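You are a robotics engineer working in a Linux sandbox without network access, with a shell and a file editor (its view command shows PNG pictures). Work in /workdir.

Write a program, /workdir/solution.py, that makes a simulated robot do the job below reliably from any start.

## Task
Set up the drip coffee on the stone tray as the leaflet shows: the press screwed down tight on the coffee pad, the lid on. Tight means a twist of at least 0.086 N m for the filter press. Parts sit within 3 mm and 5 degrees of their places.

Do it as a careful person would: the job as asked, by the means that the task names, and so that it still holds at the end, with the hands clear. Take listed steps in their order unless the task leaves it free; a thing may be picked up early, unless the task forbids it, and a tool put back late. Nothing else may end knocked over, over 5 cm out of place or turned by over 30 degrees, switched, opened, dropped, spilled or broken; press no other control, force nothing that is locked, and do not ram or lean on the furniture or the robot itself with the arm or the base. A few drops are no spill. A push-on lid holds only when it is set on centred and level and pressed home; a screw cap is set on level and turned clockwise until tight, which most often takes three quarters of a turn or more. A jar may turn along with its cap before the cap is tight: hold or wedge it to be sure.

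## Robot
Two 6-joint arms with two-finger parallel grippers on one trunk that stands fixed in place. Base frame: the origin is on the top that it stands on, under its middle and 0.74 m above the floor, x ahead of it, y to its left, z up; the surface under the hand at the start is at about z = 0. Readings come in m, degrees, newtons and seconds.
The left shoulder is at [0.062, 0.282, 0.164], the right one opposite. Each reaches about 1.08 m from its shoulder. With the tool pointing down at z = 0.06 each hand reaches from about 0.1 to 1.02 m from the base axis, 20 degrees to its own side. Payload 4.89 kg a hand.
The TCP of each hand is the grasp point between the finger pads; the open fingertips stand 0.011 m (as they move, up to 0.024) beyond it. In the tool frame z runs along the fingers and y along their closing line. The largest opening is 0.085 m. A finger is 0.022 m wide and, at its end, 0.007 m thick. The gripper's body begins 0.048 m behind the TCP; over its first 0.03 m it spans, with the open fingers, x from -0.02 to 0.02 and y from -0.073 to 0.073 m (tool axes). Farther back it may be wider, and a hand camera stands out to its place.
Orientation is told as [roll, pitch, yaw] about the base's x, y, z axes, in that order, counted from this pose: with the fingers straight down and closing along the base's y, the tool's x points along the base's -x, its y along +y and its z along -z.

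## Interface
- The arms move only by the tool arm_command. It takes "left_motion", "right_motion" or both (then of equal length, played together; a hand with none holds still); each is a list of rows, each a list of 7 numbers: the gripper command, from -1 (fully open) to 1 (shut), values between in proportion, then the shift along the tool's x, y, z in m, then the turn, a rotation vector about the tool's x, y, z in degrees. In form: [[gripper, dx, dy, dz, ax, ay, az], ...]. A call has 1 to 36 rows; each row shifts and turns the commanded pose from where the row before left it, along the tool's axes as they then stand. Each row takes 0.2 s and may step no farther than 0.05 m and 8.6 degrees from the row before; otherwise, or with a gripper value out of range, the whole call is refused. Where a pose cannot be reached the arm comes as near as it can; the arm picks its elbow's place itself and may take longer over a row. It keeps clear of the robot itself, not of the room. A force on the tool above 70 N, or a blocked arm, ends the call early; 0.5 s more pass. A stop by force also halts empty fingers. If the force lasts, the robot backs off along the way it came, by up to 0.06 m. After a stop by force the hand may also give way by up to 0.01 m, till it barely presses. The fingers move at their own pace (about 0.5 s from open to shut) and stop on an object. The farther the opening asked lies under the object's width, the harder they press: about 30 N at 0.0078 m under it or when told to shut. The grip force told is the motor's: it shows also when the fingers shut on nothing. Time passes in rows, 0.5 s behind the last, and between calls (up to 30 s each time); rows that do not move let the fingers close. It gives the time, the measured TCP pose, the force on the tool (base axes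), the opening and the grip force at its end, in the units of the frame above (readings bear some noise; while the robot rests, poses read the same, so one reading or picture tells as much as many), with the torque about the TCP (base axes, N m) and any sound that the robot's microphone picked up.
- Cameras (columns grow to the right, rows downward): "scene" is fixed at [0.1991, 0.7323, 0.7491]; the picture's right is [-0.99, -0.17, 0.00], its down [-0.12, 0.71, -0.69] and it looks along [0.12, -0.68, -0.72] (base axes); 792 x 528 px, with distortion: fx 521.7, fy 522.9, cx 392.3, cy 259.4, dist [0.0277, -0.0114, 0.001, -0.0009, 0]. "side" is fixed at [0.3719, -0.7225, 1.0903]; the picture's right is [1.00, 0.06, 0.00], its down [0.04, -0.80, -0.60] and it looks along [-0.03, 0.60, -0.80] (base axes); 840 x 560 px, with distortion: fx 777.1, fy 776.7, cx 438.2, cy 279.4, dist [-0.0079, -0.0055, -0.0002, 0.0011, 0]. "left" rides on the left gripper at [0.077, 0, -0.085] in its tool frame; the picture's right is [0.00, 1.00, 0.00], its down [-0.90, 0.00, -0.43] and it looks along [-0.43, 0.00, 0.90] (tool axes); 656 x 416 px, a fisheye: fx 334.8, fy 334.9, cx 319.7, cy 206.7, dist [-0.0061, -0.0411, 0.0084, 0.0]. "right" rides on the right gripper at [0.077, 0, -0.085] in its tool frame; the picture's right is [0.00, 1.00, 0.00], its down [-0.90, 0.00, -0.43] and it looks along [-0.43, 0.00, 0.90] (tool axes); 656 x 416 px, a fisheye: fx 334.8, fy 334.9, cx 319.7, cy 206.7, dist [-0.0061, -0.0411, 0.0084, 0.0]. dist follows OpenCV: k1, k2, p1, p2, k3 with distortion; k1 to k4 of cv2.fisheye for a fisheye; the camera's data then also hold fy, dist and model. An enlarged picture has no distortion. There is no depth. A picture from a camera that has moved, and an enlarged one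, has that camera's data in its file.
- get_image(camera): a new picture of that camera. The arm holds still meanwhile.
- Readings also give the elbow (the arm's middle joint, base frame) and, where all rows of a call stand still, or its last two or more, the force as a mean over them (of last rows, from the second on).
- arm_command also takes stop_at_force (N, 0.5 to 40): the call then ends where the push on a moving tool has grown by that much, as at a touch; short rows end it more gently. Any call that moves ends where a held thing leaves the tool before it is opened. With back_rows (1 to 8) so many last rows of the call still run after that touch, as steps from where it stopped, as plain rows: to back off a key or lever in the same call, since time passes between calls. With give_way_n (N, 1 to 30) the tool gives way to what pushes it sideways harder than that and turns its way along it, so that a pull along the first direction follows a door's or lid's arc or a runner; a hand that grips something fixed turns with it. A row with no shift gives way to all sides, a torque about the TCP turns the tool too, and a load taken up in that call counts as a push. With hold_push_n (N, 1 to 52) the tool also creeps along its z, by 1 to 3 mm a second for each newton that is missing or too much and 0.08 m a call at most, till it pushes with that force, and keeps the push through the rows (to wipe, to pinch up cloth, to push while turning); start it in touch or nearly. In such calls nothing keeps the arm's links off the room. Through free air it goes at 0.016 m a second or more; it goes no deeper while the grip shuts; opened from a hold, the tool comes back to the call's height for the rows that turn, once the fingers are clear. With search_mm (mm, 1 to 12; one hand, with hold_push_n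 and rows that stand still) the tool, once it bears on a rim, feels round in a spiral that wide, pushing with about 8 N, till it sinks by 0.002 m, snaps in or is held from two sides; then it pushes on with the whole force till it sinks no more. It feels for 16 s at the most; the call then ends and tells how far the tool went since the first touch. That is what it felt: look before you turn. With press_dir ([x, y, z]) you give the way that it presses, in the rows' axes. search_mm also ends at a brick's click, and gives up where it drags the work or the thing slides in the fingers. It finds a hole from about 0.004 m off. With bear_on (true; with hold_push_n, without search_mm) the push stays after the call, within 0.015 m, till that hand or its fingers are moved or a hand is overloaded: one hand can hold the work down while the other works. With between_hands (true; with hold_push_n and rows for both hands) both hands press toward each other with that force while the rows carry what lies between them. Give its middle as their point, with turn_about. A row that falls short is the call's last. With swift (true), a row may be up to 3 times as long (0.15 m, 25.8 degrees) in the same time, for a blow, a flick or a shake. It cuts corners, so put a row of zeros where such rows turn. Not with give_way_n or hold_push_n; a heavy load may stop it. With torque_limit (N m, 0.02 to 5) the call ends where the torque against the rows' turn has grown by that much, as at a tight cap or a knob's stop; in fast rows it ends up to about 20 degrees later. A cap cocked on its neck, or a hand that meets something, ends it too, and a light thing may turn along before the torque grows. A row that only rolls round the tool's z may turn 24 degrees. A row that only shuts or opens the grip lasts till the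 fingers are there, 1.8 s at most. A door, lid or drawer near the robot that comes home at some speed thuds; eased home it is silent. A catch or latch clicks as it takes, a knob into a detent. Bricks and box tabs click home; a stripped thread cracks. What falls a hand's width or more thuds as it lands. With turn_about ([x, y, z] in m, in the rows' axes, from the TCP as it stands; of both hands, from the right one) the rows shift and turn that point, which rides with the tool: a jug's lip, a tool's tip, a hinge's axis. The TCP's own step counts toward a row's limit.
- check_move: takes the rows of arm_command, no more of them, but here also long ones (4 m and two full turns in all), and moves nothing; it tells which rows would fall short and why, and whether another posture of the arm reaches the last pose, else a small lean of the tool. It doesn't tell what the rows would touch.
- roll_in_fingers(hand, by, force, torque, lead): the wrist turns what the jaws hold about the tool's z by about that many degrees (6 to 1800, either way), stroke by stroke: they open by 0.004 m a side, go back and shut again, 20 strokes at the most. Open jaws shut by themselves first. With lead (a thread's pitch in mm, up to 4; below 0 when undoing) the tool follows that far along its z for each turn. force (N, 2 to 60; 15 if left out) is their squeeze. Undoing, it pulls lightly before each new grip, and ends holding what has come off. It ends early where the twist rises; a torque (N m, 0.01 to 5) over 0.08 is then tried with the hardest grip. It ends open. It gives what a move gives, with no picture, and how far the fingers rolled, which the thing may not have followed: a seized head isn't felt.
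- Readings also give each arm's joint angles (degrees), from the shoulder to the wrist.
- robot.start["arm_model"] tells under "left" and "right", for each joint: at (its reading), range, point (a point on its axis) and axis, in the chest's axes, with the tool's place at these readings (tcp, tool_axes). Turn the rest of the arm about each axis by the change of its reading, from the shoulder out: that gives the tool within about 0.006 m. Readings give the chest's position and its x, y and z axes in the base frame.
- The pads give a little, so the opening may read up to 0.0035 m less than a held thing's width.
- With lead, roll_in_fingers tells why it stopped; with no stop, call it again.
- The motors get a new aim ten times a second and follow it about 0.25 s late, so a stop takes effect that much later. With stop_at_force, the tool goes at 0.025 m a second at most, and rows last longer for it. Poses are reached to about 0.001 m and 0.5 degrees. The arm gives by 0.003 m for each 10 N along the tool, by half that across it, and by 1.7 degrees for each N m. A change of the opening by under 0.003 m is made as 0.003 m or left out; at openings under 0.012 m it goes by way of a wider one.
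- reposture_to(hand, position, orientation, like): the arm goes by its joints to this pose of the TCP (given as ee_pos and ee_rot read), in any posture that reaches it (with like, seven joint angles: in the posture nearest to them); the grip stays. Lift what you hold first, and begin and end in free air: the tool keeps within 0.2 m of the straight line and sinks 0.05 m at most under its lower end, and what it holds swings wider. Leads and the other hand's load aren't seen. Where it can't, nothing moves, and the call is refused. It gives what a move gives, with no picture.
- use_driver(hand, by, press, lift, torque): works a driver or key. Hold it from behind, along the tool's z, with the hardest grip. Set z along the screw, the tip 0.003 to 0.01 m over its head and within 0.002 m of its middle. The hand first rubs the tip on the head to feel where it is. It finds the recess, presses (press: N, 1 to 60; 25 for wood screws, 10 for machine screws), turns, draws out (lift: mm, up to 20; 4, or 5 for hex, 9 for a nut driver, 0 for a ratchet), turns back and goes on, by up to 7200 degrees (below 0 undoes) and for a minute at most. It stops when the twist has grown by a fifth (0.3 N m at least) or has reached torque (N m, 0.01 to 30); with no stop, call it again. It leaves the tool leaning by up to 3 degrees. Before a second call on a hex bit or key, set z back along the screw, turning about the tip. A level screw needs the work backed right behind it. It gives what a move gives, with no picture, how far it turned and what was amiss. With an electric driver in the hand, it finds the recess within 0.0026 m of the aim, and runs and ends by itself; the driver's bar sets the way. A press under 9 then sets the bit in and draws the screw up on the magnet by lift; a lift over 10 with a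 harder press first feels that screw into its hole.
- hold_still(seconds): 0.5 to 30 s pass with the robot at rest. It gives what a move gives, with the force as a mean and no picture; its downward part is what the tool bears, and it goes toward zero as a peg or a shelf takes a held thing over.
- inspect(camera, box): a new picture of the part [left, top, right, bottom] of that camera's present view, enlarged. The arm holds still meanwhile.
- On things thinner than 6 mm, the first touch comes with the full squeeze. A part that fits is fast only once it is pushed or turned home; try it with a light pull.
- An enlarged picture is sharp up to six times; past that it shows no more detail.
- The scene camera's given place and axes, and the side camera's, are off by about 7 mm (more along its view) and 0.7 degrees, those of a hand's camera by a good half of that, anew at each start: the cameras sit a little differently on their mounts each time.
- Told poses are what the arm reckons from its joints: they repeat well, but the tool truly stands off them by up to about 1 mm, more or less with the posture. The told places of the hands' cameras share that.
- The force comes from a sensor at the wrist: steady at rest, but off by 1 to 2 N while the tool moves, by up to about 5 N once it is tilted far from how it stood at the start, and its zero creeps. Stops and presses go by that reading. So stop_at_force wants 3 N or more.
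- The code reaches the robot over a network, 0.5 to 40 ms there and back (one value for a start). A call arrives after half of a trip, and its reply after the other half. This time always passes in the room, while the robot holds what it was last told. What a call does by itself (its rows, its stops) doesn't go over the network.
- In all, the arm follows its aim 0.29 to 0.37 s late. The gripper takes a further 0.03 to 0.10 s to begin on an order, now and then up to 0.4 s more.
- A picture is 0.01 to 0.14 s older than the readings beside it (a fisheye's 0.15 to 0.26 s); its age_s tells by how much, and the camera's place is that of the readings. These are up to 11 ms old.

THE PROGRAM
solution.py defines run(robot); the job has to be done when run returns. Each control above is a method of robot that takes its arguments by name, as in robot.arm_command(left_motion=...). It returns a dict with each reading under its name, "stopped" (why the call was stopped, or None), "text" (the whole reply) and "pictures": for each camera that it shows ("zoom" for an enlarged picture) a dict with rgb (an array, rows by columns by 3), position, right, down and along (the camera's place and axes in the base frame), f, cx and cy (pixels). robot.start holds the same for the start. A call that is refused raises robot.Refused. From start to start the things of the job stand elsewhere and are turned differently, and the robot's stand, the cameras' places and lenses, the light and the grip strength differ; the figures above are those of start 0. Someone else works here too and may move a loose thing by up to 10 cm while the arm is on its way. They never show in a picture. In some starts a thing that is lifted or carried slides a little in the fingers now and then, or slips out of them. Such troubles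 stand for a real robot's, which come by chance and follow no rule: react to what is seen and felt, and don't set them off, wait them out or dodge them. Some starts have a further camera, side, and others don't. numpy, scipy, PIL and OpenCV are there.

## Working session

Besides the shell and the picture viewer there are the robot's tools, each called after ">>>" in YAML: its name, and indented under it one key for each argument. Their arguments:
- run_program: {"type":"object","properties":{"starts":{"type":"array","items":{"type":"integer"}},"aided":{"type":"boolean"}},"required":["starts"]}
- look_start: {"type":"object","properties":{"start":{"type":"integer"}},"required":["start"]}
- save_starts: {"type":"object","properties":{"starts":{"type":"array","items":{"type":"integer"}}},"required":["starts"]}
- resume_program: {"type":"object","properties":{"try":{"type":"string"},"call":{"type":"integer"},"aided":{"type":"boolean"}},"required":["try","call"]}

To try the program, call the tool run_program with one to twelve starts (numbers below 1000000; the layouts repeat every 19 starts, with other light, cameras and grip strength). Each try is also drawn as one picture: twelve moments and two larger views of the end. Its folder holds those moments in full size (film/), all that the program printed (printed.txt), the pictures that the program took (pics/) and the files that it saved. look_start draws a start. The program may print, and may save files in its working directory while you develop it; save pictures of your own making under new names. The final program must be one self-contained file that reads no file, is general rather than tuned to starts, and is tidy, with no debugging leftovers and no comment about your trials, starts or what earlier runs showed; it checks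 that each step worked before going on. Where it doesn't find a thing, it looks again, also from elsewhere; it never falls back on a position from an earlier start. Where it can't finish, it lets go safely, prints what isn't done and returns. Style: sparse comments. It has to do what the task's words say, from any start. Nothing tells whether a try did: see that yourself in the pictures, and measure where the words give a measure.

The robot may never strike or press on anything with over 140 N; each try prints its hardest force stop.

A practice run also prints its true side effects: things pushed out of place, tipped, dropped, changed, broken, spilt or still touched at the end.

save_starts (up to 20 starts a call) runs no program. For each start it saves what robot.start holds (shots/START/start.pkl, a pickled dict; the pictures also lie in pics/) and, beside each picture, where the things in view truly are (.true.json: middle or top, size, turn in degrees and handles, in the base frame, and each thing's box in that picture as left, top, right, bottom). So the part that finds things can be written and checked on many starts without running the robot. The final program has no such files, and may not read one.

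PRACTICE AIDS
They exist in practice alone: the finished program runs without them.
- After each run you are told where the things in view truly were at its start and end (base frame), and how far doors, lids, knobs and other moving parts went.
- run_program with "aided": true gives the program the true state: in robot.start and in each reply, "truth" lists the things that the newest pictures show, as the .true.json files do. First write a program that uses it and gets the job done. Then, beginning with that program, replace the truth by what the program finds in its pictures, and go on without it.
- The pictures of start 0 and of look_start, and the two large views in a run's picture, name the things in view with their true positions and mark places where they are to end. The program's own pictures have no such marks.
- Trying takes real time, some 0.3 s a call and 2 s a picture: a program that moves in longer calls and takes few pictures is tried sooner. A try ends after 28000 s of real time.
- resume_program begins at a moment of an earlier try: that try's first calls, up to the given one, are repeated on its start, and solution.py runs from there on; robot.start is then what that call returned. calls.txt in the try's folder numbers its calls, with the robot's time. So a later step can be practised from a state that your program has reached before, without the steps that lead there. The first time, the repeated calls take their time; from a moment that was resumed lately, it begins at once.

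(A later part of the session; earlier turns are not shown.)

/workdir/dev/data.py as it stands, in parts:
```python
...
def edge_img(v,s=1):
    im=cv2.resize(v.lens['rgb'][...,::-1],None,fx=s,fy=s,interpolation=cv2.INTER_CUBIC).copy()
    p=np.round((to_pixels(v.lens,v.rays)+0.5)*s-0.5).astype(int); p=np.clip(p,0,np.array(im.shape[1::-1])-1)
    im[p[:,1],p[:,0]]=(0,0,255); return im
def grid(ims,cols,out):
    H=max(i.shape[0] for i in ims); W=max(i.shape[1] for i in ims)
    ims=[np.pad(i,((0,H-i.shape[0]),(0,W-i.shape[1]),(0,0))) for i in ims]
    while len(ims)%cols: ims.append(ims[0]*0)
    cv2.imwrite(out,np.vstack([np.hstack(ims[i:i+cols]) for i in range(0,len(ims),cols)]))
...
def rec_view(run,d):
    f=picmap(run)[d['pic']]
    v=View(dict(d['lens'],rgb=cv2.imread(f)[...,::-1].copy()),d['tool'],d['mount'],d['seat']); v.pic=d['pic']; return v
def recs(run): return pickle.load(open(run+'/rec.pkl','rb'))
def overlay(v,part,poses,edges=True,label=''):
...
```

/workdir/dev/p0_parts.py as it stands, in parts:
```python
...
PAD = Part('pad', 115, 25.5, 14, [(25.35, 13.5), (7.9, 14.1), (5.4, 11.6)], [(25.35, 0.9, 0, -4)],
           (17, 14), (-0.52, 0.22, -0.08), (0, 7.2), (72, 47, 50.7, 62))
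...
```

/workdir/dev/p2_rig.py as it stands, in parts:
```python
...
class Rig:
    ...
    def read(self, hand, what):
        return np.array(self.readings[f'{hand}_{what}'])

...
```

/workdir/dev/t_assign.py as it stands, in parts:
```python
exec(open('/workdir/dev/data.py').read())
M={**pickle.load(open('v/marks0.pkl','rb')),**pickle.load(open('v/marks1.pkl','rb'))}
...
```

>>> run_program:
  starts: [320,321,322,323,324,325,326,327,328,329,330,331]
  aided: true

```text
start 320: the program ran to its end; ended at 697 s after 465 calls; force stops 0; side effects: none; picture: runs/035_start320/film.png
truly, at the start (base frame, m): stone tray middle [0.355, -0.123, 0.01], turned -11.0 degrees; warming bowl middle [0.138, 0.233, 0.025], turned 10.0 degrees; coffee glass middle [0.114, -0.119, 0.043], turned -60.0 degrees; filter plate middle [0.164, 0.038, 0.009], turned 104.0 degrees; filter chamber middle [0.208, -0.325, 0.029], turned 73.0 degrees; coffee pad middle [0.422, -0.268, 0.007], turned 116.0 degrees; filter lid middle [0.419, -0.398, 0.019], turned 176.0 degrees; filter press middle [0.298, -0.382, 0.023], turned 66.0 degrees; leaflet middle [0.619, -0.17, 0.133], turned -92.0 degrees
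truly, at the end (base frame, m): stone tray middle [0.355, -0.123, 0.01], turned -11.0 degrees; warming bowl middle [0.355, -0.124, 0.039], turned -48.0 degrees; coffee glass middle [0.355, -0.123, 0.068], turned -90.0 degrees; filter plate middle [0.356, -0.124, 0.112], turned 74.0 degrees; filter chamber middle [0.355, -0.124, 0.134], turned 169.0 degrees; coffee pad middle [0.354, -0.125, 0.122], turned 124.0 degrees; filter lid middle [0.356, -0.125, 0.175], turned -135.0 degrees; filter press middle [0.355, -0.124, 0.152], turned 86.0 degrees
the bowl is not between the fingers
the drip coffee is set up

start 321: the program ran to its end; ended at 611 s after 424 calls; force stops 0; side effects: none; picture: runs/035_start321/film.png
truly, at the start (base frame, m): stone tray middle [0.328, 0.123, 0.01], turned -89.0 degrees; warming bowl middle [0.332, 0.363, 0.025], turned 87.0 degrees; coffee glass middle [0.153, 0.183, 0.043], turned -157.0 degrees; filter plate middle [0.245, 0.543, 0.009], turned 46.0 degrees; filter chamber middle [0.356, -0.132, 0.029], turned 146.0 degrees; coffee pad middle [0.173, 0.345, 0.007], turned -156.0 degrees; filter lid middle [0.246, -0.11, 0.019], turned -90.0 degrees; filter press middle [0.472, 0.153, 0.023], turned -28.0 degrees; leaflet middle [0.637, 0.185, 0.133], turned -94.0 degrees
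truly, at the end (base frame, m): stone tray middle [0.327, 0.123, 0.01], turned -89.0 degrees; warming bowl middle [0.328, 0.124, 0.039], turned 61.0 degrees; coffee glass middle [0.328, 0.123, 0.068], turned -144.0 degrees; filter plate middle [0.328, 0.122, 0.112], turned -38.0 degrees; filter chamber middle [0.329, 0.123, 0.134], turned 92.0 degrees; coffee pad middle [0.328, 0.123, 0.122], turned -159.0 degrees; filter lid middle [0.328, 0.123, 0.175], turned -78.0 degrees; filter press middle [0.329, 0.123, 0.152], turned -29.0 degrees
the drip coffee is set up

start 322: the program ran to its end; ended at 571 s after 401 calls; force stops 0; side effects: none; picture: runs/035_start322/film.png
truly, at the start (base frame, m): stone tray middle [0.341, 0.186, 0.01], turned -90.0 degrees; warming bowl middle [0.176, 0.251, 0.025], turned 146.0 degrees; coffee glass middle [0.401, -0.097, 0.043], turned -17.0 degrees; filter plate middle [0.372, 0.502, 0.009], turned 72.0 degrees; filter chamber middle [0.15, 0.084, 0.029], turned -32.0 degrees; coffee pad middle [0.462, 0.21, 0.007], turned 162.0 degrees; filter lid middle [0.29, -0.128, 0.019], turned -115.0 degrees; filter press middle [0.3, -0.028, 0.023], turned 35.0 degrees; leaflet middle [0.639, 0.223, 0.133], turned -93.0 degrees
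truly, at the end (base frame, m): stone tray middle [0.341, 0.186, 0.01], turned -90.0 degrees; warming bowl middle [0.34, 0.187, 0.039], turned 158.0 degrees; coffee glass middle [0.341, 0.186, 0.068], turned 13.0 degrees; filter plate middle [0.341, 0.186, 0.112], turned 2.0 degrees; filter chamber middle [0.341, 0.186, 0.134], turned 88.0 degrees; coffee pad middle [0.342, 0.187, 0.122], turned 128.0 degrees; filter lid middle [0.341, 0.186, 0.175], turned -85.0 degrees; filter press middle [0.341, 0.186, 0.152], turned 65.0 degrees
the drip coffee is set up

start 323: the program ran to its end; ended at 731 s after 493 calls; force stops 0; side effects: none; picture: runs/035_start323/film.png
truly, at the start (base frame, m): stone tray middle [0.213, 0.08, 0.01], turned 52.0 degrees; warming bowl middle [0.424, 0.288, 0.025], turned 91.0 degrees; coffee glass middle [0.403, 0.163, 0.043], turned 165.0 degrees; filter plate middle [0.258, 0.375, 0.009], turned -59.0 degrees; filter chamber middle [0.391, -0.226, 0.029], turned 102.0 degrees; coffee pad middle [0.216, 0.248, 0.007], turned 104.0 degrees; filter lid middle [0.445, -0.023, 0.019], turned 79.0 degrees; filter press middle [0.294, -0.122, 0.023], turned -50.0 degrees; leaflet middle [0.634, 0.166, 0.133], turned -94.0 degrees
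truly, at the end (base frame, m): stone tray middle [0.213, 0.08, 0.01], turned 52.0 degrees; warming bowl middle [0.213, 0.08, 0.039], turned 56.0 degrees; coffee glass middle [0.213, 0.08, 0.068], turned 127.0 degrees; filter plate middle [0.212, 0.08, 0.112], turned -64.0 degrees; filter chamber middle [0.213, 0.079, 0.134], turned -128.0 degrees; coffee pad middle [0.213, 0.08, 0.122], turned 92.0 degrees; filter lid middle [0.213, 0.079, 0.175], turned 112.0 degrees; filter press middle [0.213, 0.079, 0.152], turned -29.0 degrees
the fingers met something on their way to the bowl
the drip coffee is set up

start 324: the program ran to its end; ended at 628 s after 439 calls; force stops 0; side effects: none; picture: runs/035_start324/film.png
truly, at the start (base frame, m): stone tray middle [0.285, 0.03, 0.01], turned -90.0 degrees; warming bowl middle [0.332, 0.284, 0.025], turned 47.0 degrees; coffee glass middle [0.328, -0.161, 0.043], turned -36.0 degrees; filter plate middle [0.056, 0.171, 0.009], turned 104.0 degrees; filter chamber middle [0.232, -0.304, 0.029], turned -9.0 degrees; coffee pad middle [0.172, 0.186, 0.007], turned 52.0 degrees; filter lid middle [0.14, 0.029, 0.019], turned -135.0 degrees; filter press middle [0.405, 0.013, 0.023], turned 90.0 degrees; leaflet middle [0.589, 0.066, 0.133], turned -88.0 degrees
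truly, at the end (base frame, m): stone tray middle [0.285, 0.03, 0.01], turned -90.0 degrees; warming bowl middle [0.286, 0.03, 0.039], turned 15.0 degrees; coffee glass middle [0.286, 0.03, 0.068], turned -51.0 degrees; filter plate middle [0.285, 0.03, 0.112], turned 115.0 degrees; filter chamber middle [0.285, 0.029, 0.134], turned 90.0 degrees; coffee pad middle [0.285, 0.03, 0.122], turned 50.0 degrees; filter lid middle [0.285, 0.029, 0.175], turned -125.0 degrees; filter press middle [0.285, 0.029, 0.152], turned 106.0 degrees
the glass is not between the fingers
the drip coffee is set up

start 325: the program ran to its end; ended at 703 s after 484 calls; force stops 0; side effects: none; picture: runs/035_start325/film.png
truly, at the start (base frame, m): stone tray middle [0.247, 0.211, 0.01], turned 104.0 degrees; warming bowl middle [0.423, 0.323, 0.025], turned -97.0 degrees; coffee glass middle [0.273, -0.034, 0.043], turned -45.0 degrees; filter plate middle [0.234, 0.415, 0.009], turned 167.0 degrees; filter chamber middle [0.4, -0.206, 0.029], turned 104.0 degrees; coffee pad middle [0.453, 0.197, 0.007], turned -114.0 degrees; filter lid middle [0.444, 0.102, 0.019], turned 157.0 degrees; filter press middle [0.367, -0.112, 0.023], turned -172.0 degrees; leaflet middle [0.624, 0.13, 0.133], turned -90.0 degrees
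truly, at the end (base frame, m): stone tray middle [0.247, 0.211, 0.01], turned 104.0 degrees; warming bowl middle [0.246, 0.211, 0.039], turned 111.0 degrees; coffee glass middle [0.247, 0.211, 0.068], turned -25.0 degrees; filter plate middle [0.247, 0.212, 0.112], turned 65.0 degrees; filter chamber middle [0.246, 0.211, 0.134], turned 105.0 degrees; coffee pad middle [0.247, 0.21, 0.122], turned -91.0 degrees; filter lid middle [0.246, 0.21, 0.175], turned 162.0 degrees; filter press middle [0.246, 0.211, 0.152], turned -137.0 degrees
the part slipped out of the right hand
the drip coffee is set up

start 326: the program ran to its end; ended at 659 s after 449 calls; force stops 0; side effects: none; picture: runs/035_start326/film.png
truly, at the start (base frame, m): stone tray middle [0.335, 0.016, 0.01], turned -78.0 degrees; warming bowl middle [0.354, 0.246, 0.025], turned -109.0 degrees; coffee glass middle [0.143, -0.063, 0.043], turned -176.0 degrees; filter plate middle [0.441, 0.407, 0.009], turned -102.0 degrees; filter chamber middle [0.269, -0.229, 0.029], turned -110.0 degrees; coffee pad middle [0.481, -0.066, 0.007], turned -73.0 degrees; filter lid middle [0.466, -0.147, 0.019], turned 83.0 degrees; filter press middle [0.193, 0.058, 0.023], turned 46.0 degrees; leaflet middle [0.635, 0.014, 0.133], turned -92.0 degrees
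truly, at the end (base frame, m): stone tray middle [0.335, 0.016, 0.01], turned -78.0 degrees; warming bowl middle [0.334, 0.016, 0.039], turned -127.0 degrees; coffee glass middle [0.334, 0.016, 0.068], turned -154.0 degrees; filter plate middle [0.334, 0.016, 0.112], turned -159.0 degrees; filter chamber middle [0.335, 0.016, 0.134], turned -78.0 degrees; coffee pad middle [0.335, 0.016, 0.122], turned -77.0 degrees; filter lid middle [0.336, 0.015, 0.175], turned 85.0 degrees; filter press middle [0.335, 0.016, 0.152], turned 59.0 degrees
the plate is not between the fingers
the drip coffee is set up

start 327: the program ran to its end; ended at 668 s after 455 calls; force stops 0; side effects: none; picture: runs/035_start327/film.png
truly, at the start (base frame, m): stone tray middle [0.216, 0.09, 0.01], turned 96.0 degrees; warming bowl middle [0.442, 0.228, 0.025], turned -80.0 degrees; coffee glass middle [0.25, -0.195, 0.043], turned -110.0 degrees; filter plate middle [0.289, 0.357, 0.009], turned -92.0 degrees; filter chamber middle [0.475, -0.357, 0.029], turned -6.0 degrees; coffee pad middle [0.379, -0.142, 0.007], turned -75.0 degrees; filter lid middle [0.174, -0.312, 0.019], turned 131.0 degrees; filter press middle [0.068, -0.121, 0.023], turned 147.0 degrees; leaflet middle [0.635, -0.019, 0.133], turned -85.0 degrees
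truly, at the end (base frame, m): stone tray middle [0.216, 0.09, 0.01], turned 96.0 degrees; warming bowl middle [0.216, 0.091, 0.039], turned -122.0 degrees; coffee glass middle [0.217, 0.091, 0.068], turned -93.0 degrees; filter plate middle [0.218, 0.091, 0.112], turned -132.0 degrees; filter chamber middle [0.217, 0.09, 0.134], turned 98.0 degrees; coffee pad middle [0.217, 0.091, 0.122], turned -43.0 degrees; filter lid middle [0.218, 0.089, 0.175], turned 159.0 degrees; filter press middle [0.217, 0.09, 0.152], turned 134.0 degrees
the lid is not between the fingers
the drip coffee is set up

start 328: the program ran to its end; ended at 610 s after 429 calls; force stops 0; side effects: none; picture: runs/035_start328/film.png
truly, at the start (base frame, m): stone tray middle [0.079, 0.156, 0.01], turned -8.0 degrees; warming bowl middle [0.262, 0.298, 0.025], turned -100.0 degrees; coffee glass middle [0.104, -0.001, 0.043], turned 94.0 degrees; filter plate middle [0.264, 0.086, 0.009], turned 154.0 degrees; filter chamber middle [0.066, -0.138, 0.029], turned -20.0 degrees; coffee pad middle [0.369, -0.025, 0.007], turned 39.0 degrees; filter lid middle [0.223, -0.19, 0.019], turned 72.0 degrees; filter press middle [0.192, -0.031, 0.023], turned -75.0 degrees; leaflet middle [0.542, 0.111, 0.133], turned -93.0 degrees
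truly, at the end (base frame, m): stone tray middle [0.079, 0.156, 0.01], turned -8.0 degrees; warming bowl middle [0.079, 0.156, 0.039], turned -149.0 degrees; coffee glass middle [0.078, 0.156, 0.068], turned 100.0 degrees; filter plate middle [0.078, 0.156, 0.112], turned 142.0 degrees; filter chamber middle [0.078, 0.157, 0.134], turned -9.0 degrees; coffee pad middle [0.078, 0.157, 0.122], turned 67.0 degrees; filter lid middle [0.078, 0.156, 0.175], turned 83.0 degrees; filter press middle [0.078, 0.157, 0.152], turned -50.0 degrees
the drip coffee is set up

start 329: the program ran to its end; ended at 691 s after 458 calls; force stops 0; side effects: none; picture: runs/035_start329/film.png
truly, at the start (base frame, m): stone tray middle [0.391, 0.293, 0.01], turned -152.0 degrees; warming bowl middle [0.116, 0.201, 0.025], turned 47.0 degrees; coffee glass middle [0.448, -0.025, 0.043], turned -70.0 degrees; filter plate middle [0.425, 0.487, 0.009], turned -61.0 degrees; filter chamber middle [0.315, -0.239, 0.029], turned -94.0 degrees; coffee pad middle [0.221, 0.389, 0.007], turned 177.0 degrees; filter lid middle [0.335, 0.084, 0.019], turned -167.0 degrees; filter press middle [0.232, 0.127, 0.023], turned -5.0 degrees; leaflet middle [0.649, 0.105, 0.133], turned -89.0 degrees
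truly, at the end (base frame, m): stone tray middle [0.391, 0.293, 0.01], turned -152.0 degrees; warming bowl middle [0.391, 0.293, 0.039], turned 75.0 degrees; coffee glass middle [0.391, 0.293, 0.068], turned -43.0 degrees; filter plate middle [0.391, 0.294, 0.112], turned -94.0 degrees; filter chamber middle [0.39, 0.293, 0.134], turned 29.0 degrees; coffee pad middle [0.391, 0.293, 0.122], turned 167.0 degrees; filter lid middle [0.391, 0.293, 0.175], turned -138.0 degrees; filter press middle [0.39, 0.293, 0.152], turned -15.0 degrees
no hand can get at the press
the drip coffee is set up

start 330: the program ran to its end; ended at 624 s after 426 calls; force stops 0; side effects: none; picture: runs/035_start330/film.png
truly, at the start (base frame, m): stone tray middle [0.263, 0.246, 0.01], turned 164.0 degrees; warming bowl middle [0.446, 0.411, 0.025], turned 180.0 degrees; coffee glass middle [0.214, -0.099, 0.043], turned 104.0 degrees; filter plate middle [0.246, 0.554, 0.009], turned -138.0 degrees; filter chamber middle [0.343, -0.145, 0.029], turned -143.0 degrees; coffee pad middle [0.289, 0.431, 0.007], turned 177.0 degrees; filter lid middle [0.526, -0.076, 0.019], turned 50.0 degrees; filter press middle [0.254, 0.081, 0.023], turned 155.0 degrees; leaflet middle [0.627, 0.271, 0.133], turned -91.0 degrees
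truly, at the end (base frame, m): stone tray middle [0.263, 0.246, 0.01], turned 164.0 degrees; warming bowl middle [0.264, 0.247, 0.039], turned 23.0 degrees; coffee glass middle [0.264, 0.247, 0.068], turned 145.0 degrees; filter plate middle [0.264, 0.248, 0.112], turned 167.0 degrees; filter chamber middle [0.264, 0.247, 0.134], turned 165.0 degrees; coffee pad middle [0.264, 0.247, 0.122], turned 178.0 degrees; filter lid middle [0.264, 0.247, 0.175], turned 74.0 degrees; filter press middle [0.264, 0.247, 0.152], turned 159.0 degrees
the drip coffee is set up

start 331: the program ran to its end; ended at 1771 s after 1072 calls; force stops 0; side effects: none; picture: runs/035_start331/film.png
truly, at the start (base frame, m): stone tray middle [0.35, 0.087, 0.01], turned -92.0 degrees; warming bowl middle [0.434, 0.3, 0.025], turned 163.0 degrees; coffee glass middle [0.38, -0.129, 0.043], turned -12.0 degrees; filter plate middle [0.207, 0.497, 0.009], turned -95.0 degrees; filter chamber middle [0.491, -0.197, 0.029], turned 96.0 degrees; coffee pad middle [0.137, 0.252, 0.007], turned 41.0 degrees; filter lid middle [0.218, -0.127, 0.019], turned -178.0 degrees; filter press middle [0.207, 0.094, 0.023], turned 100.0 degrees; leaflet middle [0.636, 0.121, 0.133], turned -87.0 degrees
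truly, at the end (base frame, m): stone tray middle [0.35, 0.087, 0.01], turned -92.0 degrees; warming bowl middle [0.35, 0.087, 0.039], turned 130.0 degrees; coffee glass middle [0.351, 0.087, 0.068], turned 2.0 degrees; filter plate middle [0.351, 0.086, 0.112], turned -105.0 degrees; filter chamber middle [0.35, 0.087, 0.134], turned 88.0 degrees; coffee pad middle [0.27, 0.358, 0.024], turned 106.0 degrees; filter lid middle [0.218, -0.127, 0.019], turned -178.0 degrees; filter press middle [0.207, 0.094, 0.023], turned 100.0 degrees
the part slipped out of the right hand
no hand can get at the pad
no hand can get at the pad
no hand can get at the pad
no hand can get at the pad
no hand can get at the pad
no hand can get at the pad
no hand can get at the pad
placing the pad failed too often; not done: placing the pad, placing the press, placing the lid, screwing down the press
```

```bash
cd /workdir; grep -n -A48 '==== add pad' runs/035_start331/log.txt | cut -c1-200 | head -75; ls runs/035_start331/pics | tail -12
```

```text
82:[232  337.4] ==== add pad
83-[232  337.4] grasps pad 23 right (138.0 250.0 28.0 y-30.0 t0.0) 
84-[237  344.1] look approach r pad (136.2 252.3 0.5 y-0.0 t0.0) [0.81] true(137 252 0 y41 t0)
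85-[237  344.1] grasps pad 23 right (136.2 252.3 28.5 y-30.0 t0.0) 
86-[242  351.3] look take_hold r pad (136.0 252.6 0.1 y0.0 t0.1) [0.78] true(137 252 0 y41 t0)
87-[248  358.8] look check_load r pad (136.1 253.0 103.6 y-0.0 t0.1) [0.69] true(137 252 104 y41 t0)
88-[251  364.2]    STOP row 12 (right hand): the held thing left the tool [(17, 0.2145, [-0.4, 1.0, -0.9], 0.0474)]
89-[251  364.2]    SOUND ['heard: thud']
90-[251  364.2] bring TROUBLE the part slipped out of the right hand
91-[251  364.2] set_down TROUBLE the part slipped out of the right hand
92-[255  369.5] recover  
93:[255  369.5] ==== add pad
94-[275  391.5]    likely 4 standing 0.15 (377.6 48.4 2.1 y97.3 t4.4) 0.13 (398.8 39.9 2.0 y87.1 t23.7)
95-[275  391.5]    likely 4 standing 0.39 (308.8 127.0 42.3 y-38.7 t65.7) 0.36 (298.8 87.6 37.1 y0.3 t58.3)
96-[275  391.5] examine pad lead (325.9 110.1 0.0 y0.0 t0.0) -> None true(270 358 -10 y106 t90)
97-[287  413.7] spot 3 views; leaflet (543.3 112.7 0.0 y3.1 t0.0) edge 0.730
98-[287  413.7]      pad None true(270 358 -10 y106 t90)
99-[287  413.7]    likely 3 standing 0.24 (281.4 335.2 -2.0 y127.1 t34.5) 0.22 (278.5 335.8 -5.1 y118.8 t34.0)
100-[287  413.7] bring no way right (262.0 387.4 191.8 y-70.8 t16.0) 
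101-[303  435.6]    likely 4 standing 0.30 (263.4 358.5 5.0 y-4.2 t18.8) 0.19 (268.6 359.8 13.2 y-94.0 t9.1)
102-[303  435.6]    likely 4 standing 0.31 (274.2 361.2 6.8 y-150.5 t23.0) 0.31 (263.6 358.6 7.7 y-0.2 t26.7)
103-[303  435.6] examine pad lead (281.4 335.2 -2.0 y127.1 t34.5) -> None true(270 358 -10 y106 t90)
104-[303  435.6] bring no way right (43.0 723.1 207.8 y-52.7 t16.0) 
105-[303  435.6] bring no way right (33.1 650.4 207.8 y37.3 t16.0) 
106-[303  435.6] bring no way right (105.9 640.5 207.8 y127.3 t16.0) 
107-[303  435.6] bring no way right (115.7 713.3 207.8 y-142.7 t16.0) 
108-[303  435.6] bring no way right (67.5 630.4 207.8 y82.3 t16.0) 
109-[303  435.6] bring no way right (125.9 674.9 207.8 y172.3 t16.0) 
110-[303  435.6] bring no way right (23.0 688.8 207.8 y-7.7 t16.0) 
111-[306  445.0] bring no way left (24.9 697.5 207.8 y-17.6 t16.0) 
112-[306  445.0] bring no way left (58.8 632.3 207.8 y72.4 t16.0) 
113-[310  454.0] bring no way left (90.1 731.3 207.8 y-107.6 t16.0) 
114-[314  457.7] bring no way left (120.5 705.8 207.8 y-152.6 t16.0) 
115-[314  457.7] bring no way left (28.4 657.9 207.8 y27.4 t16.0) 
116-[314  457.7]    likely 2 standing 0.10 (87.7 713.3 18.4 y131.5 t11.3) 0.09 (73.3 718.4 33.4 y144.9 t16.5)
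117-[314  457.7]    likely 2 standing 0.33 (104.6 706.3 28.4 y90.2 t71.3) 0.12 (135.6 711.4 37.0 y50.0 t65.9)
118-[314  457.7] examine pad lead (74.5 678.2 13.7 y91.3 t31.3) -> None true(270 358 -10 y106 t90)
119-[314  457.7]    likely 3 standing 0.46 (508.3 280.2 28.5 y1.6 t56.7) 0.43 (524.6 274.0 4.8 y4.2 t57.1)
120-[331  489.4]    likely 4 standing 0.10 (586.8 338.1 9.8 y44.1 t19.3) 0.09 (575.9 345.2 5.4 y-157.4 t17.5)
121-[331  489.4]    likely 4 standing 0.59 (525.7 171.8 12.3 y4.2 t64.6) 0.58 (518.3 288.2 12.2 y3.6 t64.3)
122-[331  489.4] examine pad lead (508.3 280.2 28.5 y1.6 t56.7) -> (525.7 171.8 12.3 y4.2 t64.6) true(270 358 -10 y106 t90)
123-[331  489.4] search  cpu24.6
124-[331  489.4] grasps pad 0  
125-[331  489.4] pick_up TROUBLE no hand can get at the pad
126-[335  500.3] recover  
127:[335  500.3] ==== add pad
128-[352  525.8]    likely 4 standing 0.11 (416.0 171.3 -0.2 y130.5 t8.9) 0.09 (528.2 249.8 1.5 y19.8 t7.9)
129-[352  525.8]    likely 4 standing 0.56 (527.2 242.9 36.8 y-15.3 t64.7) 0.51 (531.0 212.7 10.6 y-16.1 t66.7)
130-[352  525.8] examine pad lead (525.7 171.8 12.3 y4.2 t64.6) -> (527.2 242.9 36.8 y-15.3 t64.7) true(270 358 -10 y106 t90)
131-[352  525.8] search  cpu7.4
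132-[352  525.8] grasps pad 0  
133-[352  525.8] pick_up TROUBLE no hand can get at the pad
134-[355  538.0] recover  
135:[355  538.0] ==== add pad
136-[372  563.1]    likely 4 standing 0.10 (584.9 345.3 25.4 y117.5 t16.4) 0.08 (570.7 348.0 5.9 y-3.8 t6.8)
137-[372  563.1]    likely 4 standing 0.55 (529.5 233.1 26.5 y-15.5 t64.3) 0.49 (520.0 266.8 11.9 y3.3 t69.7)
138-[372  563.1] examine pad lead (527.2 242.9 36.8 y-15.3 t64.7) -> None true(270 358 -10 y106 t90)
139-[372  563.1] bring no way left (609.9 239.9 290.1 y-5.3 t25.5) 
140-[380  581.4] spot 2 views; leaflet (543.3 112.7 0.0 y3.1 t0.0) edge 0.730
141-[380  581.4]      pad None true(270 358 -10 y106 t90)
142-[380  581.4]    likely 2 standing 0.24 (399.4 667.5 5.5 y-59.6 t21.6) 0.20 (403.0 655.0 18.1 y-54.5 t19.4)
143-[380  581.4] bring no way left (392.3 716.5 200.1 y-80.7 t16.0) 
144-[396  604.4]    likely 4 standing 0.13 (452.0 737.0 0.3 y-74.9 t14.3) 0.10 (361.1 719.3 1.5 y74.7 t16.0)
145-[396  604.4]    likely 4 standing 0.16 (477.2 742.6 21.7 y-100.7 t75.4) 0.15 (482.0 740.0 17.5 y-117.8 t68.5)
146-[396  604.4] examine pad lead (399.4 667.5 5.5 y-59.6 t21.6) -> None true(270 358 -10 y106 t90)
147-[412  631.2]    likely 4 standing 0.06 (278.9 -127.2 17.5 y-168.5 t15.8) 0.04 (309.8 -41.6 0.3 y107.3 t11.3)
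148-[412  631.2]    likely 4 standing 0.12 (280.7 -134.0 14.2 y174.4 t44.5) 0.07 (295.3 -126.3 29.0 y-161.6 t46.7)
149-[412  631.2] examine pad lead (362.4 -155.2 1.6 y21.9 t11.6) -> None true(270 358 -10 y106 t90)
150-[412  631.2]    likely 2 standing 0.81 (301.6 153.8 14.3 y178.0 t63.0) 0.79 (307.3 140.1 26.3 y178.4 t62.9)
151-[429  660.9]    likely 4 standing 0.15 (359.2 130.7 9.8 y-131.1 t9.4) 0.14 (383.9 116.5 14.1 y146.1 t3.4)
152-[429  660.9]    likely 4 standing 0.49 (366.9 134.9 21.2 y-110.3 t64.8) 0.46 (377.5 133.6 30.5 y-120.5 t65.3)
153-[429  660.9] examine pad lead (301.6 153.8 14.3 y178.0 t63.0) -> None true(270 358 -10 y106 t90)
154-[447  693.2]    likely 4 standing 0.18 (390.6 89.8 -0.1 y-64.9 t11.6) 0.16 (373.2 125.5 31.0 y-175.5 t18.0)
155-[447  693.2]    likely 4 standing 0.48 (398.1 58.7 29.9 y154.6 t64.6) 0.44 (396.1 60.3 30.0 y144.1 t64.0)
156-[447  693.2] examine pad lead (436.2 155.4 27.4 y179.1 t76.5) -> None true(270 358 -10 y106 t90)
968_zoom.json
968_zoom.png
972_zoom.json
972_zoom.png
979_zoom.json
979_zoom.png
983_zoom.json
983_zoom.png
988_zoom.json
988_zoom.png
992_zoom.json
992_zoom.png
```

View /workdir/runs/035_start331/film.png

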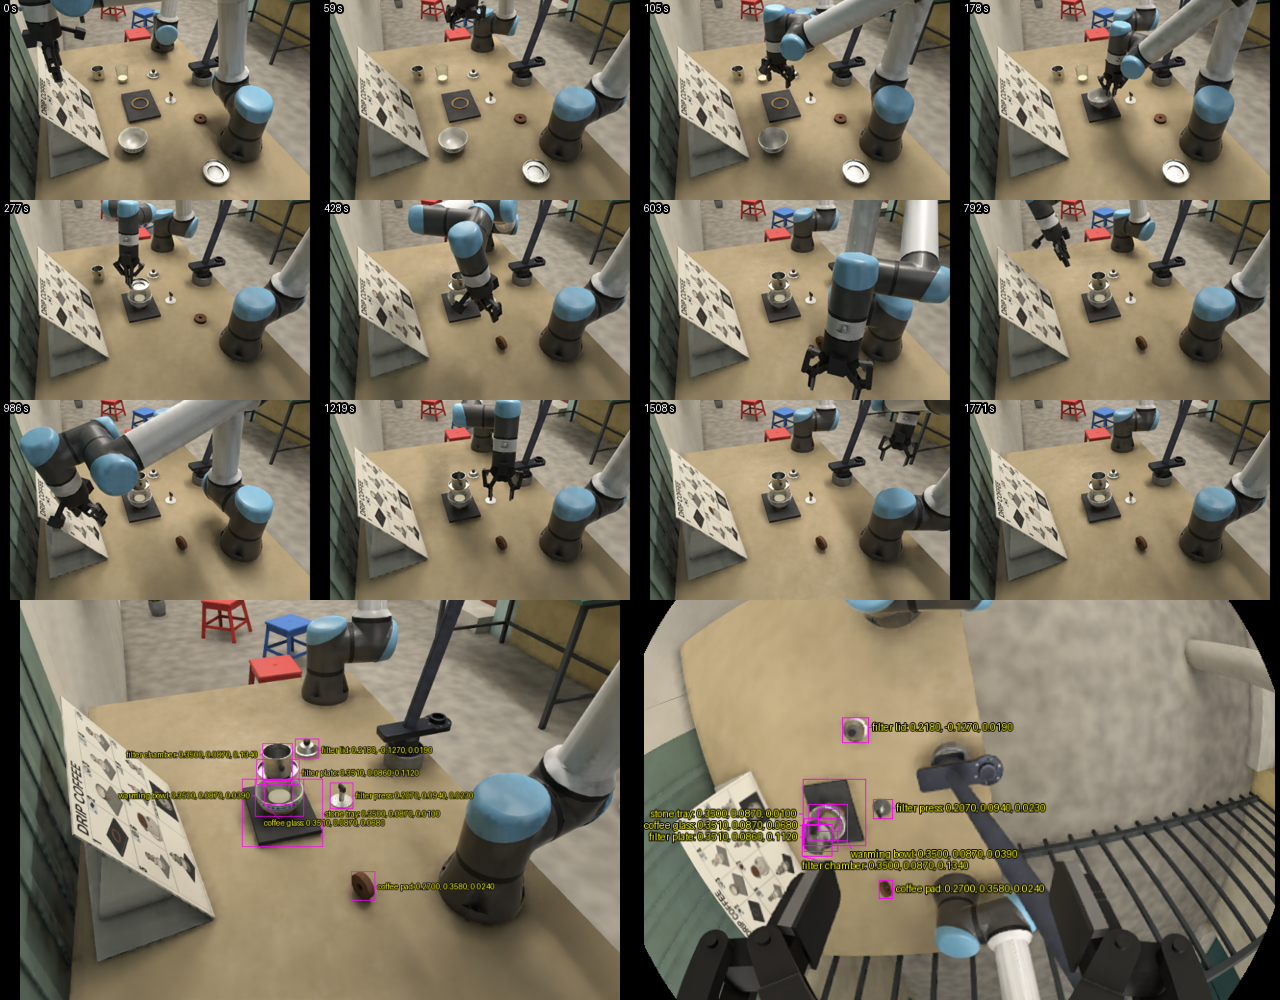

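```bash
cd /workdir; sed -n 58,86p dev/p0_parts.py; cat dev/t_lean4.py | head -40; cat dev/drops.py; cat dev/resume.py; cat dev/mkresume.py; cat dev/build.sh; python3 - <<'EOF'
exec(open('/workdir/dev/data.py').read())
from collections import Counter
c=Counter()
for run in sorted(glob.glob('runs/*')):
    if os.path.exists(run+'/rec.pkl') and os.path.exists(run+'/pics'):
        n=sum(r['kind']=='examine' and len(r['views'])>1 for r in recs(run))
        if n: c[run[5:]]=n
print(dict(c))
run='runs/035_start331'
ex=[r for r in recs(run) if r['kind']=='examine']
r=ex[1]; vs=[rec_view(run,d) for d in r['views']]
ims=[cv2.resize(edge_img(v),(480,400)) for v in vs]
r=ex[3]; vs=[rec_view(run,d) for d in r['views']]
ims+=[cv2.resize(overlay(v,PAD,[r['result']]),(480,400)) for v in vs]
grid(ims,4,'v/pad.png')
EOF
```

```text
class Shape:
    """How a part may rest (tilts and lifts), the round edges and the wall that show, and where it is taken then."""

    def __init__(self, rests, circles, wall=None, waist=(0, 0)):
        self.rests = [upright(0, 0, lift * MM, yaw) @ turn(y=tilt) for tilt, lift in rests
                      for yaw in range(0, 360 if tilt else 1, 10 if tilt > 60 else 20)]
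        self.circles, self.waist = circles, Circle(*waist)
        self.wall = wall and np.linspace(*wall, 20) * MM
        self.enough = 0.38 if wall else 0.55  # the share of its contour that has to be seen


FROM_ASIDE = {
    GLASS: ([Circle(31.3, 83.6), Circle(24.3, 21.8), Circle(23.5, 9), Circle(26.1, 0.8)], [(26.2, 3), (31.3, 81)]),
    PRESS: ([Circle(25.3, 2.6), Circle(25.3, 0.1)], [(5, 12), (5, 32)])}
FALLEN = {
    GLASS: Shape([(86, 26), (72, 26), (100, 32)], *FROM_ASIDE[GLASS], (29.5, 52)),
    PRESS: Shape([(113, 23.5), (92, 25), (75, 24), (132, 30)], *FROM_ASIDE[PRESS], (25.3, 1.5)),
    CHAMBER: Shape([(89, 28.5), (72, 28), (106, 36)], [*CHAMBER.rims, Circle(28.7, 7.6), Circle(23.8, 0.3)],
                   [(28.8, 10), (29.7, 55)], (30, 59)),
    LID: Shape([(128, 29), (106, 30), (150, 32)], [Circle(30.8, 6.4), Circle(30.8, 8.2), Circle(26.1, 0.8),
                                                   Circle(25, 0.3)], [(26.3, 9.5), (17.4, 22.5)], (31, 7))}


def shapes_of(part):
    """The part fallen, standing and leaning on something."""
    leans = [(tilt, 0.6 * part.radius / MM * np.sin(np.radians(tilt))) for tilt in (15, 30, 45, 60)]
    leaning = Shape(leans, *FROM_ASIDE.get(part, [part.rims]))
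    return filter(None, [FALLEN.get(part), Shape([(0, 0)], part.rims), leaning])
exec(open('/workdir/dev/offline.py').read())
import time
sel=sys.argv[1:]
for run in sorted(g for p in sel for g in glob.glob('/workdir/runs/'+p+'*')):
    k=0
    for i,r in enumerate(recs(run)):
        if r['kind']=='examine' and len(r['views'])>1:
            k+=r['result'] is None
            if k>14 and r['result'] is None: continue
            part=PART[r['part']]; t=r['truth'].get(NAMES[part]); lead=r['lead']
            d=np.hypot(*(np.array(t['centre'][:2])-r['lead'][:2,3]))
            views=[rec_view(run,v) for v in r['views']]
            j=Job.__new__(Job); j.room=Room(); j.places=j.room.places; j.places.update({PART[k]:v for k,v in r['places'].items()}); j.room.leaflet=r['leaflet']; j.stacked=[PART[k] for k in r['stacked']]
            t0=time.time(); level=round(lead[2,3],2)
            fits=[likely_poses(views,sh,{0,0.007,0.014,0.025,level},lambda spot:j.is_free(spot,[part,*j.stacked]),40) for sh in shapes_of(part)]
            print(os.path.basename(run)[-3:],i,r['part'],'d%.0f'%(d*1000),'t',t.get('tilt'),*['| %.2f t%.0f e%.0f'%(s,tilt_of(p),1000*np.linalg.norm(apply(p,[0,0,part.height/2])-t['centre'])) for s,p in [f[0] for f in fits]],flush=True)

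_D=dict(left={},rng=None,parts=STACK[1:])
_send2=Rig.send
def _dropsend(s,h,poses,*a,**k):
    job=_S.get('job'); load=job and job.planner.load[h]
    names=[f.name for f in _tb.extract_stack()]
    if load and load[0] in _D['parts'] and ('pick_up' in names or 'set_down' in names):
        if _D['rng'] is None: _D['rng']=np.random.default_rng(int(job.places[TRAY][0,3]*1e7))
        part=load[0]; n=_D['left'].setdefault(part,int(_D['rng'].integers(4,66)))
        if n is not None and n>=0:
            if n<len(poses):
                P=poses[max(0,n-30):n+2]
                if n>30: _send2(s,h,poses[:n-30],*a,**k)
                rows=s.rows(h,P); g=float(np.clip(1-2*(s.opening(h)+0.012)/OPEN,-1,1))
                for r in rows[-2:]: r[0]=g
                s.readings=s.robot.arm_command(**{h+'_motion':rows}); s.aim[h]=P[-1]; s.rest(1); s.aim[h]=s.pose(h); _send2(s,h,[s.aim[h]])
                _D['left'][part]=-1; t=_S['truth'][_NAMES[part]]; at=(s.pose(h)@load[1])[:3,3]
                _log('DROP',part.name,'from',at,_true(part)); print('DROP',part.name,'h%.2f d%.2f'%(at[2],np.hypot(*(at-job.places[TRAY][:3,3])[:2])),'-> z%.3f t%s'%(t['centre'][2],t.get('tilt')))
                raise Trouble('')
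            _D['left'][part]=n-len(poses)
    return _send2(s,h,poses,*a,**k)
Rig.send=_dropsend

import base64 as _b64
_ST=_pk.loads(_b64.b64decode(b'gASVZg4AAAAAAAB9lCiMBm9mZnNldJR9lCiMBGxlZnSUjBZudW1weS5fY29yZS5tdWx0aWFycmF5lIwMX3JlY29uc3RydWN0lJOUjAVudW1weZSMB25kYXJyYXmUk5RLAIWUQwFilIeUUpQoSwFLBEsEhpRoB4wFZHR5cGWUk5SMAmY4lImIh5RSlChLA4wBPJROTk5K/////0r/////SwB0lGKJQ4AAAAAAAADwPwAAAAAAAAAAAAAAAAAAAAAA4PxJG80nvwAAAAAAAAAAAAAAAAAA8D8AAAAAAAAAAAATo/3d9Ew/AAAAAAAAAAAAAAAAAAAAAAAAAAAAAPA/AAAAAAAAAAAAAAAAAAAAAAAAAAAAAAAAAAAAAAAAAAAAAAAAAADwP5R0lGKMBXJpZ2h0lGgGaAlLAIWUaAuHlFKUKEsBSwRLBIaUaBOJQ4AAAAAAAADwPwAAAAAAAAAAAAAAAAAAAAAAAAAAAAAAAAAAAAAAAAAAAAAAAAAA8D8AAAAAAAAAAAAAAAAAAAAAAAAAAAAAAAAAAAAAAAAAAAAAAAAAAPA/AAAAAAAAAAAAAAAAAAAAAAAAAAAAAAAAAAAAAAAAAAAAAAAAAADwP5R0lGJ1jAVtb3VudJR9lChoA2gGaAlLAIWUaAuHlFKUKEsBSwRLBIaUaBOJQ4CPdfxB7//vP2zZP2cJj2I/hXqbH9v2ar97cLuUo1BTP7z+fbM2dGK/AOWl2+r/7z8YQAFEANJvP9sSbnZadmk/Vzbrqj0Jaz9YzNrVYsJvv+rviNHk/+8/B1r0V49iPb8AAAAAAAAAAAAAAAAAAAAAAAAAAAAAAAAAAAAAAADwP5R0lGJoGGgGaAlLAIWUaAuHlFKUKEsBSwRLBIaUaBOJQ4BLB22L3v/vP/XBQYL6hnG/9ByJ+FQ0br+xg/39vT9SP0XfiMfnUXE/prD0gCr/7z/wkJNj3OiLv5LOv1lAunW/mAyu6datbj8EX5OnkuCLP5O4h/8u/+8/CTHcKMOeWr8AAAAAAAAAAAAAAAAAAAAAAAAAAAAAAAAAAAAAAADwP5R0lGJ1jARzZWF0lH2UKGgDaAZoCUsAhZRoC4eUUpQoSwFLBEsEhpRoE4lDgKAHBEZAGk6/cBY9igji7L/cSmGTP43bvxwWak3zjrM/+CGWGv//7z9gUGFlBbZJvwDaC9jGBEC/AEAc6+I2Kr8AoNFVWR4bP1ckD7BAjdu/usQnPgni7D9cS8gHPZu1vwAAAAAAAAAAAAAAAAAAAAAAAAAAAAAAAAAAAAAAAPA/lHSUYmgYaAZoCUsAhZRoC4eUUpQoSwFLBEsEhpRoE4lDgABy08/y1kG/b35gs9Li7L8Qm2NJ8onbvzDdJAaBlbM/Zexlhv//7z8AFolC965FvwBQyWL2HSA/AKrx0k1iQD8AiGKIVO85v7D525jxidu//FsFB9Pi7D88vVKWIY61vwAAAAAAAAAAAAAAAAAAAAAAAAAAAAAAAAAAAAAAAPA/lHSUYnWMBGphd3OUfZQoaANHP6FocrAgxJxoGEc/tcKPXCj1w3WMBGxlbnOUfZQoaAN9lCiMCHBvc2l0aW9ulGgGaAlLAIWUaAuHlFKUKEsBSwOFlGgTiUMY0ZFc/kP63T9b07zjFB3BP6W9wRcmU9k/lHSUYowFcmlnaHSUaAZoCUsAhZRoC4eUUpQoSwFLA4WUaBOJQxiSy39Iv31NPwAAAAAAAPA/LUMc6+I2Gr+UdJRijARkb3dulGgGaAlLAIWUaAuHlFKUKEsBSwOFlGgTiUMYw9MrZRni7D8tQxzr4jZKv1pkO99Pjds/lHSUYowFYWxvbmeUaAZoCUsAhZRoC4eUUpQoSwFLA4WUaBOJQxhaZDvfT43bP/yp8dJNYkC/w9MrZRni7L+UdJRijAFmlEdAdOzMzMzMzYwCY3iUR0Bz+zMzMzMzjAJjeZRHQGnWZmZmZmaMAmZ5lEdAdO5mZmZmZowEZGlzdJRoBmgJSwCFlGgLh5RSlChLAUsEhZRoE4lDIAfwFkhQ/Hi/7C+7Jw8Lpb8VjErqBDSBPwAAAAAAAAAAlHSUYowFbW9kZWyUjAdmaXNoZXlllIwFYWdlX3OURz/O2RaHKwIMjANyZ2KUaAZoCUsAhZRoC4eUUpQoSwFNoAFNkAJLAIeUaBCMAnUxlImIh5RSlChLA4wBfJROTk5K/////0r/////SwB0lGKJQwCUdJRidWgYfZQojAhwb3Npd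GlvbpRoBmgJSwCFlGgLh5RSlChLAUsDhZRoE4lDGPd14JwRpeE/ArwFEhQ/0r/tnjws1JraP5R0lGKMBXJpZ2h0lGgGaAlLAIWUaAuHlFKUKEsBSwOFlGgTiUMY/Knx0k1iQD8AAAAAAADwPy1DHOviNjo/lHSUYowEZG93bpRoBmgJSwCFlGgLh5RSlChLAUsDhZRoE4lDGKUsQxzr4uw/x7q4jQbwRr/SAN4CCYrbP5R0lGKMBWFsb25nlGgGaAlLAIWUaAuHlFKUKEsBSwOFlGgTiUMY0gDeAgmK2z8tQxzr4jYaP6UsQxzr4uy/lHSUYmhcR0B07MzMzMzNjAJjeJRHQHP7MzMzMzOMAmN5lEdAadZmZmZmZowCZnmUR0B07mZmZmZmjARkaXN0lGgGaAlLAIWUaAuHlFKUKEsBSwSFlGgTiUMgB/AWSFD8eL/sL7snDwulvxWMSuoENIE/AAAAAAAAAACUdJRijAVtb2RlbJSMB2Zpc2hleWWUjAVhZ2Vfc5RHP8n752yLQ5ZoamgGaAlLAIWUaAuHlFKUKEsBTaABTZACSwCHlGhxiWh0dJRidXWMBnBsYWNlc5R9lCiMBHRyYXmUaAZoCUsAhZRoC4eUUpQoSwFLBEsEhpRoE4lDgFaPnKoGIOI/+dG8SDlf6r8AAAAAAAAAAMSa0Pplb9g/+dG8SDlf6j9Wj5yqBiDiPwAAAAAAAAAAhaPD2RW9wT8AAAAAAAAAAAAAAAAAAAAAAAAAAAAA8D/AYjX86kgzvwAAAAAAAAAAAAAAAAAAAAAAAAAAAAAAAAAAAAAAAPA/lHSUYowDbGlklGgGaAlLAIWUaAuHlFKUKEsBSwRLBIaUaBOJQ4AAAAAAAADwPwAAAAAAAAAAAAAAAAAAAABIBFYOLbKtPwAAAAAAAAAAAAAAAAAA8D8AAAAAAAAAANt+arx0k7i/AAAAAAAAAAAAAAAAAAAAAAAAAAAAAPA/AAAAAAAAAAAAAAAAAAAAAAAAAAAAAAAAAAAAAAAAAAAAAAAAAADwP5R0lGKMBGJvd2yUaAZoCUsAhZRoC4eUUpQoSwFLBEsEhpRoE4lDgIpHCAz4H+I/j2XwVENf6r8AAAAAAAAAAGN0cqmKbtg/j2XwVENf6j+KRwgM+B/iPwAAAAAAAAAAKzpcyZjXwT8AAAAAAAAAAAAAAAAAAAAAAAAAAAAA8D9wC8gM43qMPwAAAAAAAAAAAAAAAAAAAAAAAAAAAAAAAAAAAAAAAPA/lHSUYowFZ2xhc3OUaAZoCUsAhZRoC4eUUpQoSwFLBEsEhpRoE4lDgNbZWY0GIOI/jhXZXDlf6r8AAAAAAAAAAF/g4q6bgtg/jhXZXDlf6j/W2VmNBiDiPwAAAAAAAAAAlDlk+tviwT8AAAAAAAAAAAAAAAAAAAAAAAAAAAAA8D98mhHaOcCZPwAAAAAAAAAAAAAAAAAAAAAAAAAAAAAAAAAAAAAAAPA/lHSUYowFcGxhdGWUaAZoCUsAhZRoC4eUUpQoSwFLBEsEhpRoE4lDgF6Vs7kUIOI/iwkcny9f6r8AAAAAAAAAACu/Pszsfdg/iwkcny9f6j9elbO5FCDiPwAAAAAAAAAA87Cew1rowT8AAAAAAAAAAAAAAAAAAAAAAAAAAAAA8D+4ElPkBmG6PwAAAAAAAAAAAAAAAAAAAAAAAAAAAAAAAAAAAAAAAPA/lHSUYowHY2hhbWJlcpRoBmgJSwCFlGgLh5RSlChLAUsESwSGlGgTiUOAhzIPRhMQ4j+YvpWnKGrqvwAAAAAAAAAAG6uRgj592D+YvpWnKGrqP4cyD0YTEOI/AAAAAAAAAABNE4gQ98/BPwAAAAAAAAAAAAAAAAAAAAD////////vPywbyuUp3ro/AAAAAAAAAAAAAAAAAAAAAAAAAAAAAAAAAAAAAAAA8D+UdJRijANwYWSUaAZoCUsAhZRoC4eUUpQoSwFLBEsEhpRoE4lDgM9gfX0DIOI/TpGVdztf6r8AAAAAAAAAAPkLKA0DX9g/TpGVdztf6j/PYH19AyDiPwAAAAAAAAAADgmFONvjwT8AAAAAAAAAAAAAAAAAAAAAAQAAAAAA8D/ZLm1Qjpy9PwAAAAAAAAAAAAAAAAAAAAAAAAAAAAAAAAAAAAAAAPA/lHSUYowFcHJlc3OUaAZoCUsAhZRoC4eUUpQoSwFLBEsEhpRoE4lDgP3lRDT98e8/2+KSxp/urT8AAAAAAAAAAJWL+CYve9g/2+KSxp/urb/95UQ0/fHvPwAAAAAAAAAAtJHO1HTrwT8AAAAAAAAAAAAAAAAAAAAA////////7z9g0cJ1oeTAPwAAAAAAAAAAAAAAAAAAAAAAAAAAAAAAAAAAAAAAAPA/lHSUYnWMB3N0YWNrZ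WSUXZQoaKdotWi8aMNoymjRaNhljARoYW5klGgDjAdsZWFmbGV0lGgGaAlLAIWUaAuHlFKUKEsBSwRLBIaUaBOJQ4AAAAAAAADwPwAAAAAAAAAAAAAAAAAAAAB/7ud+7mfgPwAAAAAAAAAAAAAAAAAA8D8AAAAAAAAAAET2v+aB7sA/AAAAAAAAAAAAAAAAAAAAAAAAAAAAAPA/AAAAAAAAAAAAAAAAAAAAAAAAAAAAAAAAAAAAAAAAAAAAAAAAAADwP5R0lGKMBXRpZ2h0lIh1Lg=='))
def _rinit(s,robot):
    s.robot=robot; s.readings=robot.start
    s.offset,s.mount,s.seat,s.jaws,s.lens=(_ST[k] for k in('offset','mount','seat','jaws','lens')); s.aim={h:s.pose(h) for h in SIDE}
Rig.__init__=_rinit
def _bear(s):
    P={p.name:p for p in STACK}; s.places.update({P[n]:m for n,m in _ST['places'].items()}); s.stacked=[P[n] for n in _ST['stacked']]
    s.hand,s.room.leaflet,s.tight=_ST['hand'],_ST['leaflet'],_ST['tight']; s.rig.rest()
Job.get_bearings=_bear
# mkresume.py run call : writes dev/resume.py with the job's state at that call
import sys,glob,pickle,base64
st=pickle.load(open(glob.glob(f'/workdir/runs/{sys.argv[1]}*')[0]+'/states.pkl','rb'))
if len(sys.argv)<3: print({n:(len(s['stacked']),s['tight']) for n,s in st.items()}); sys.exit()
open('/workdir/dev/resume.py','w').write('''
import base64 as _b64
_ST=_pk.loads(_b64.b64decode(%r))
def _rinit(s,robot):
    s.robot=robot; s.readings=robot.start
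    s.offset,s.mount,s.seat,s.jaws,s.lens=(_ST[k] for k in('offset','mount','seat','jaws','lens')); s.aim={h:s.pose(h) for h in SIDE}
Rig.__init__=_rinit
def _bear(s):
    P={p.name:p for p in STACK}; s.places.update({P[n]:m for n,m in _ST['places'].items()}); s.stacked=[P[n] for n in _ST['stacked']]
    s.hand,s.room.leaflet,s.tight=_ST['hand'],_ST['leaflet'],_ST['tight']; s.room.table_edge=_ST.get('edge',0.7); s.oriented=True; s.rig.rest()
Job.get_bearings=_bear
'''%base64.b64encode(pickle.dumps(st[int(sys.argv[2])])))
#!/bin/sh
# build.sh [dev]
cd /workdir/dev
python3 - "$@" <<'P'
import sys
parts=[open(f).read().strip('\n') for f in ('p1_geom.py','p0_parts.py','p3_vision.py','p2_rig.py','p4_job.py')]
s='\n\n\n'.join(parts)+'\n'
for extra in sys.argv[1:]: s+=open(extra+'.py').read()
open('../solution.py','w').write(s); compile(s,'s','exec'); print(len(s.split('\n')),'lines')
P
{'023_start206': 1, '023_start210': 1, '023_start211': 1, '023_start212': 3, '025_start214': 1, '025_start215': 1, '025_start216': 1, '025_start220': 1, '025_start221': 2, '026_start227': 1, '026_start228': 2, '026_start229': 1, '026_start231': 4, '026_start233': 2, '027_start234': 10, '027_start235': 9, '027_start236': 18, '027_start237': 12, '027_start238': 3, '027_start239': 10, '028_start235': 28, '028_start236': 10, '028_start237': 16, '029_start235': 8, '029_start240': 7, '029_start241': 56, '029_start242': 4, '029_start243': 13, '029_start244': 29, '031_start245': 1, '031_start251': 3, '031_start254': 2, '031_start262': 2, '034_start318': 2, '035_start320': 1, '035_start323': 2, '035_start324': 1, '035_start325': 2, '035_start326': 1, '035_start327': 1, '035_start331': 36}
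```

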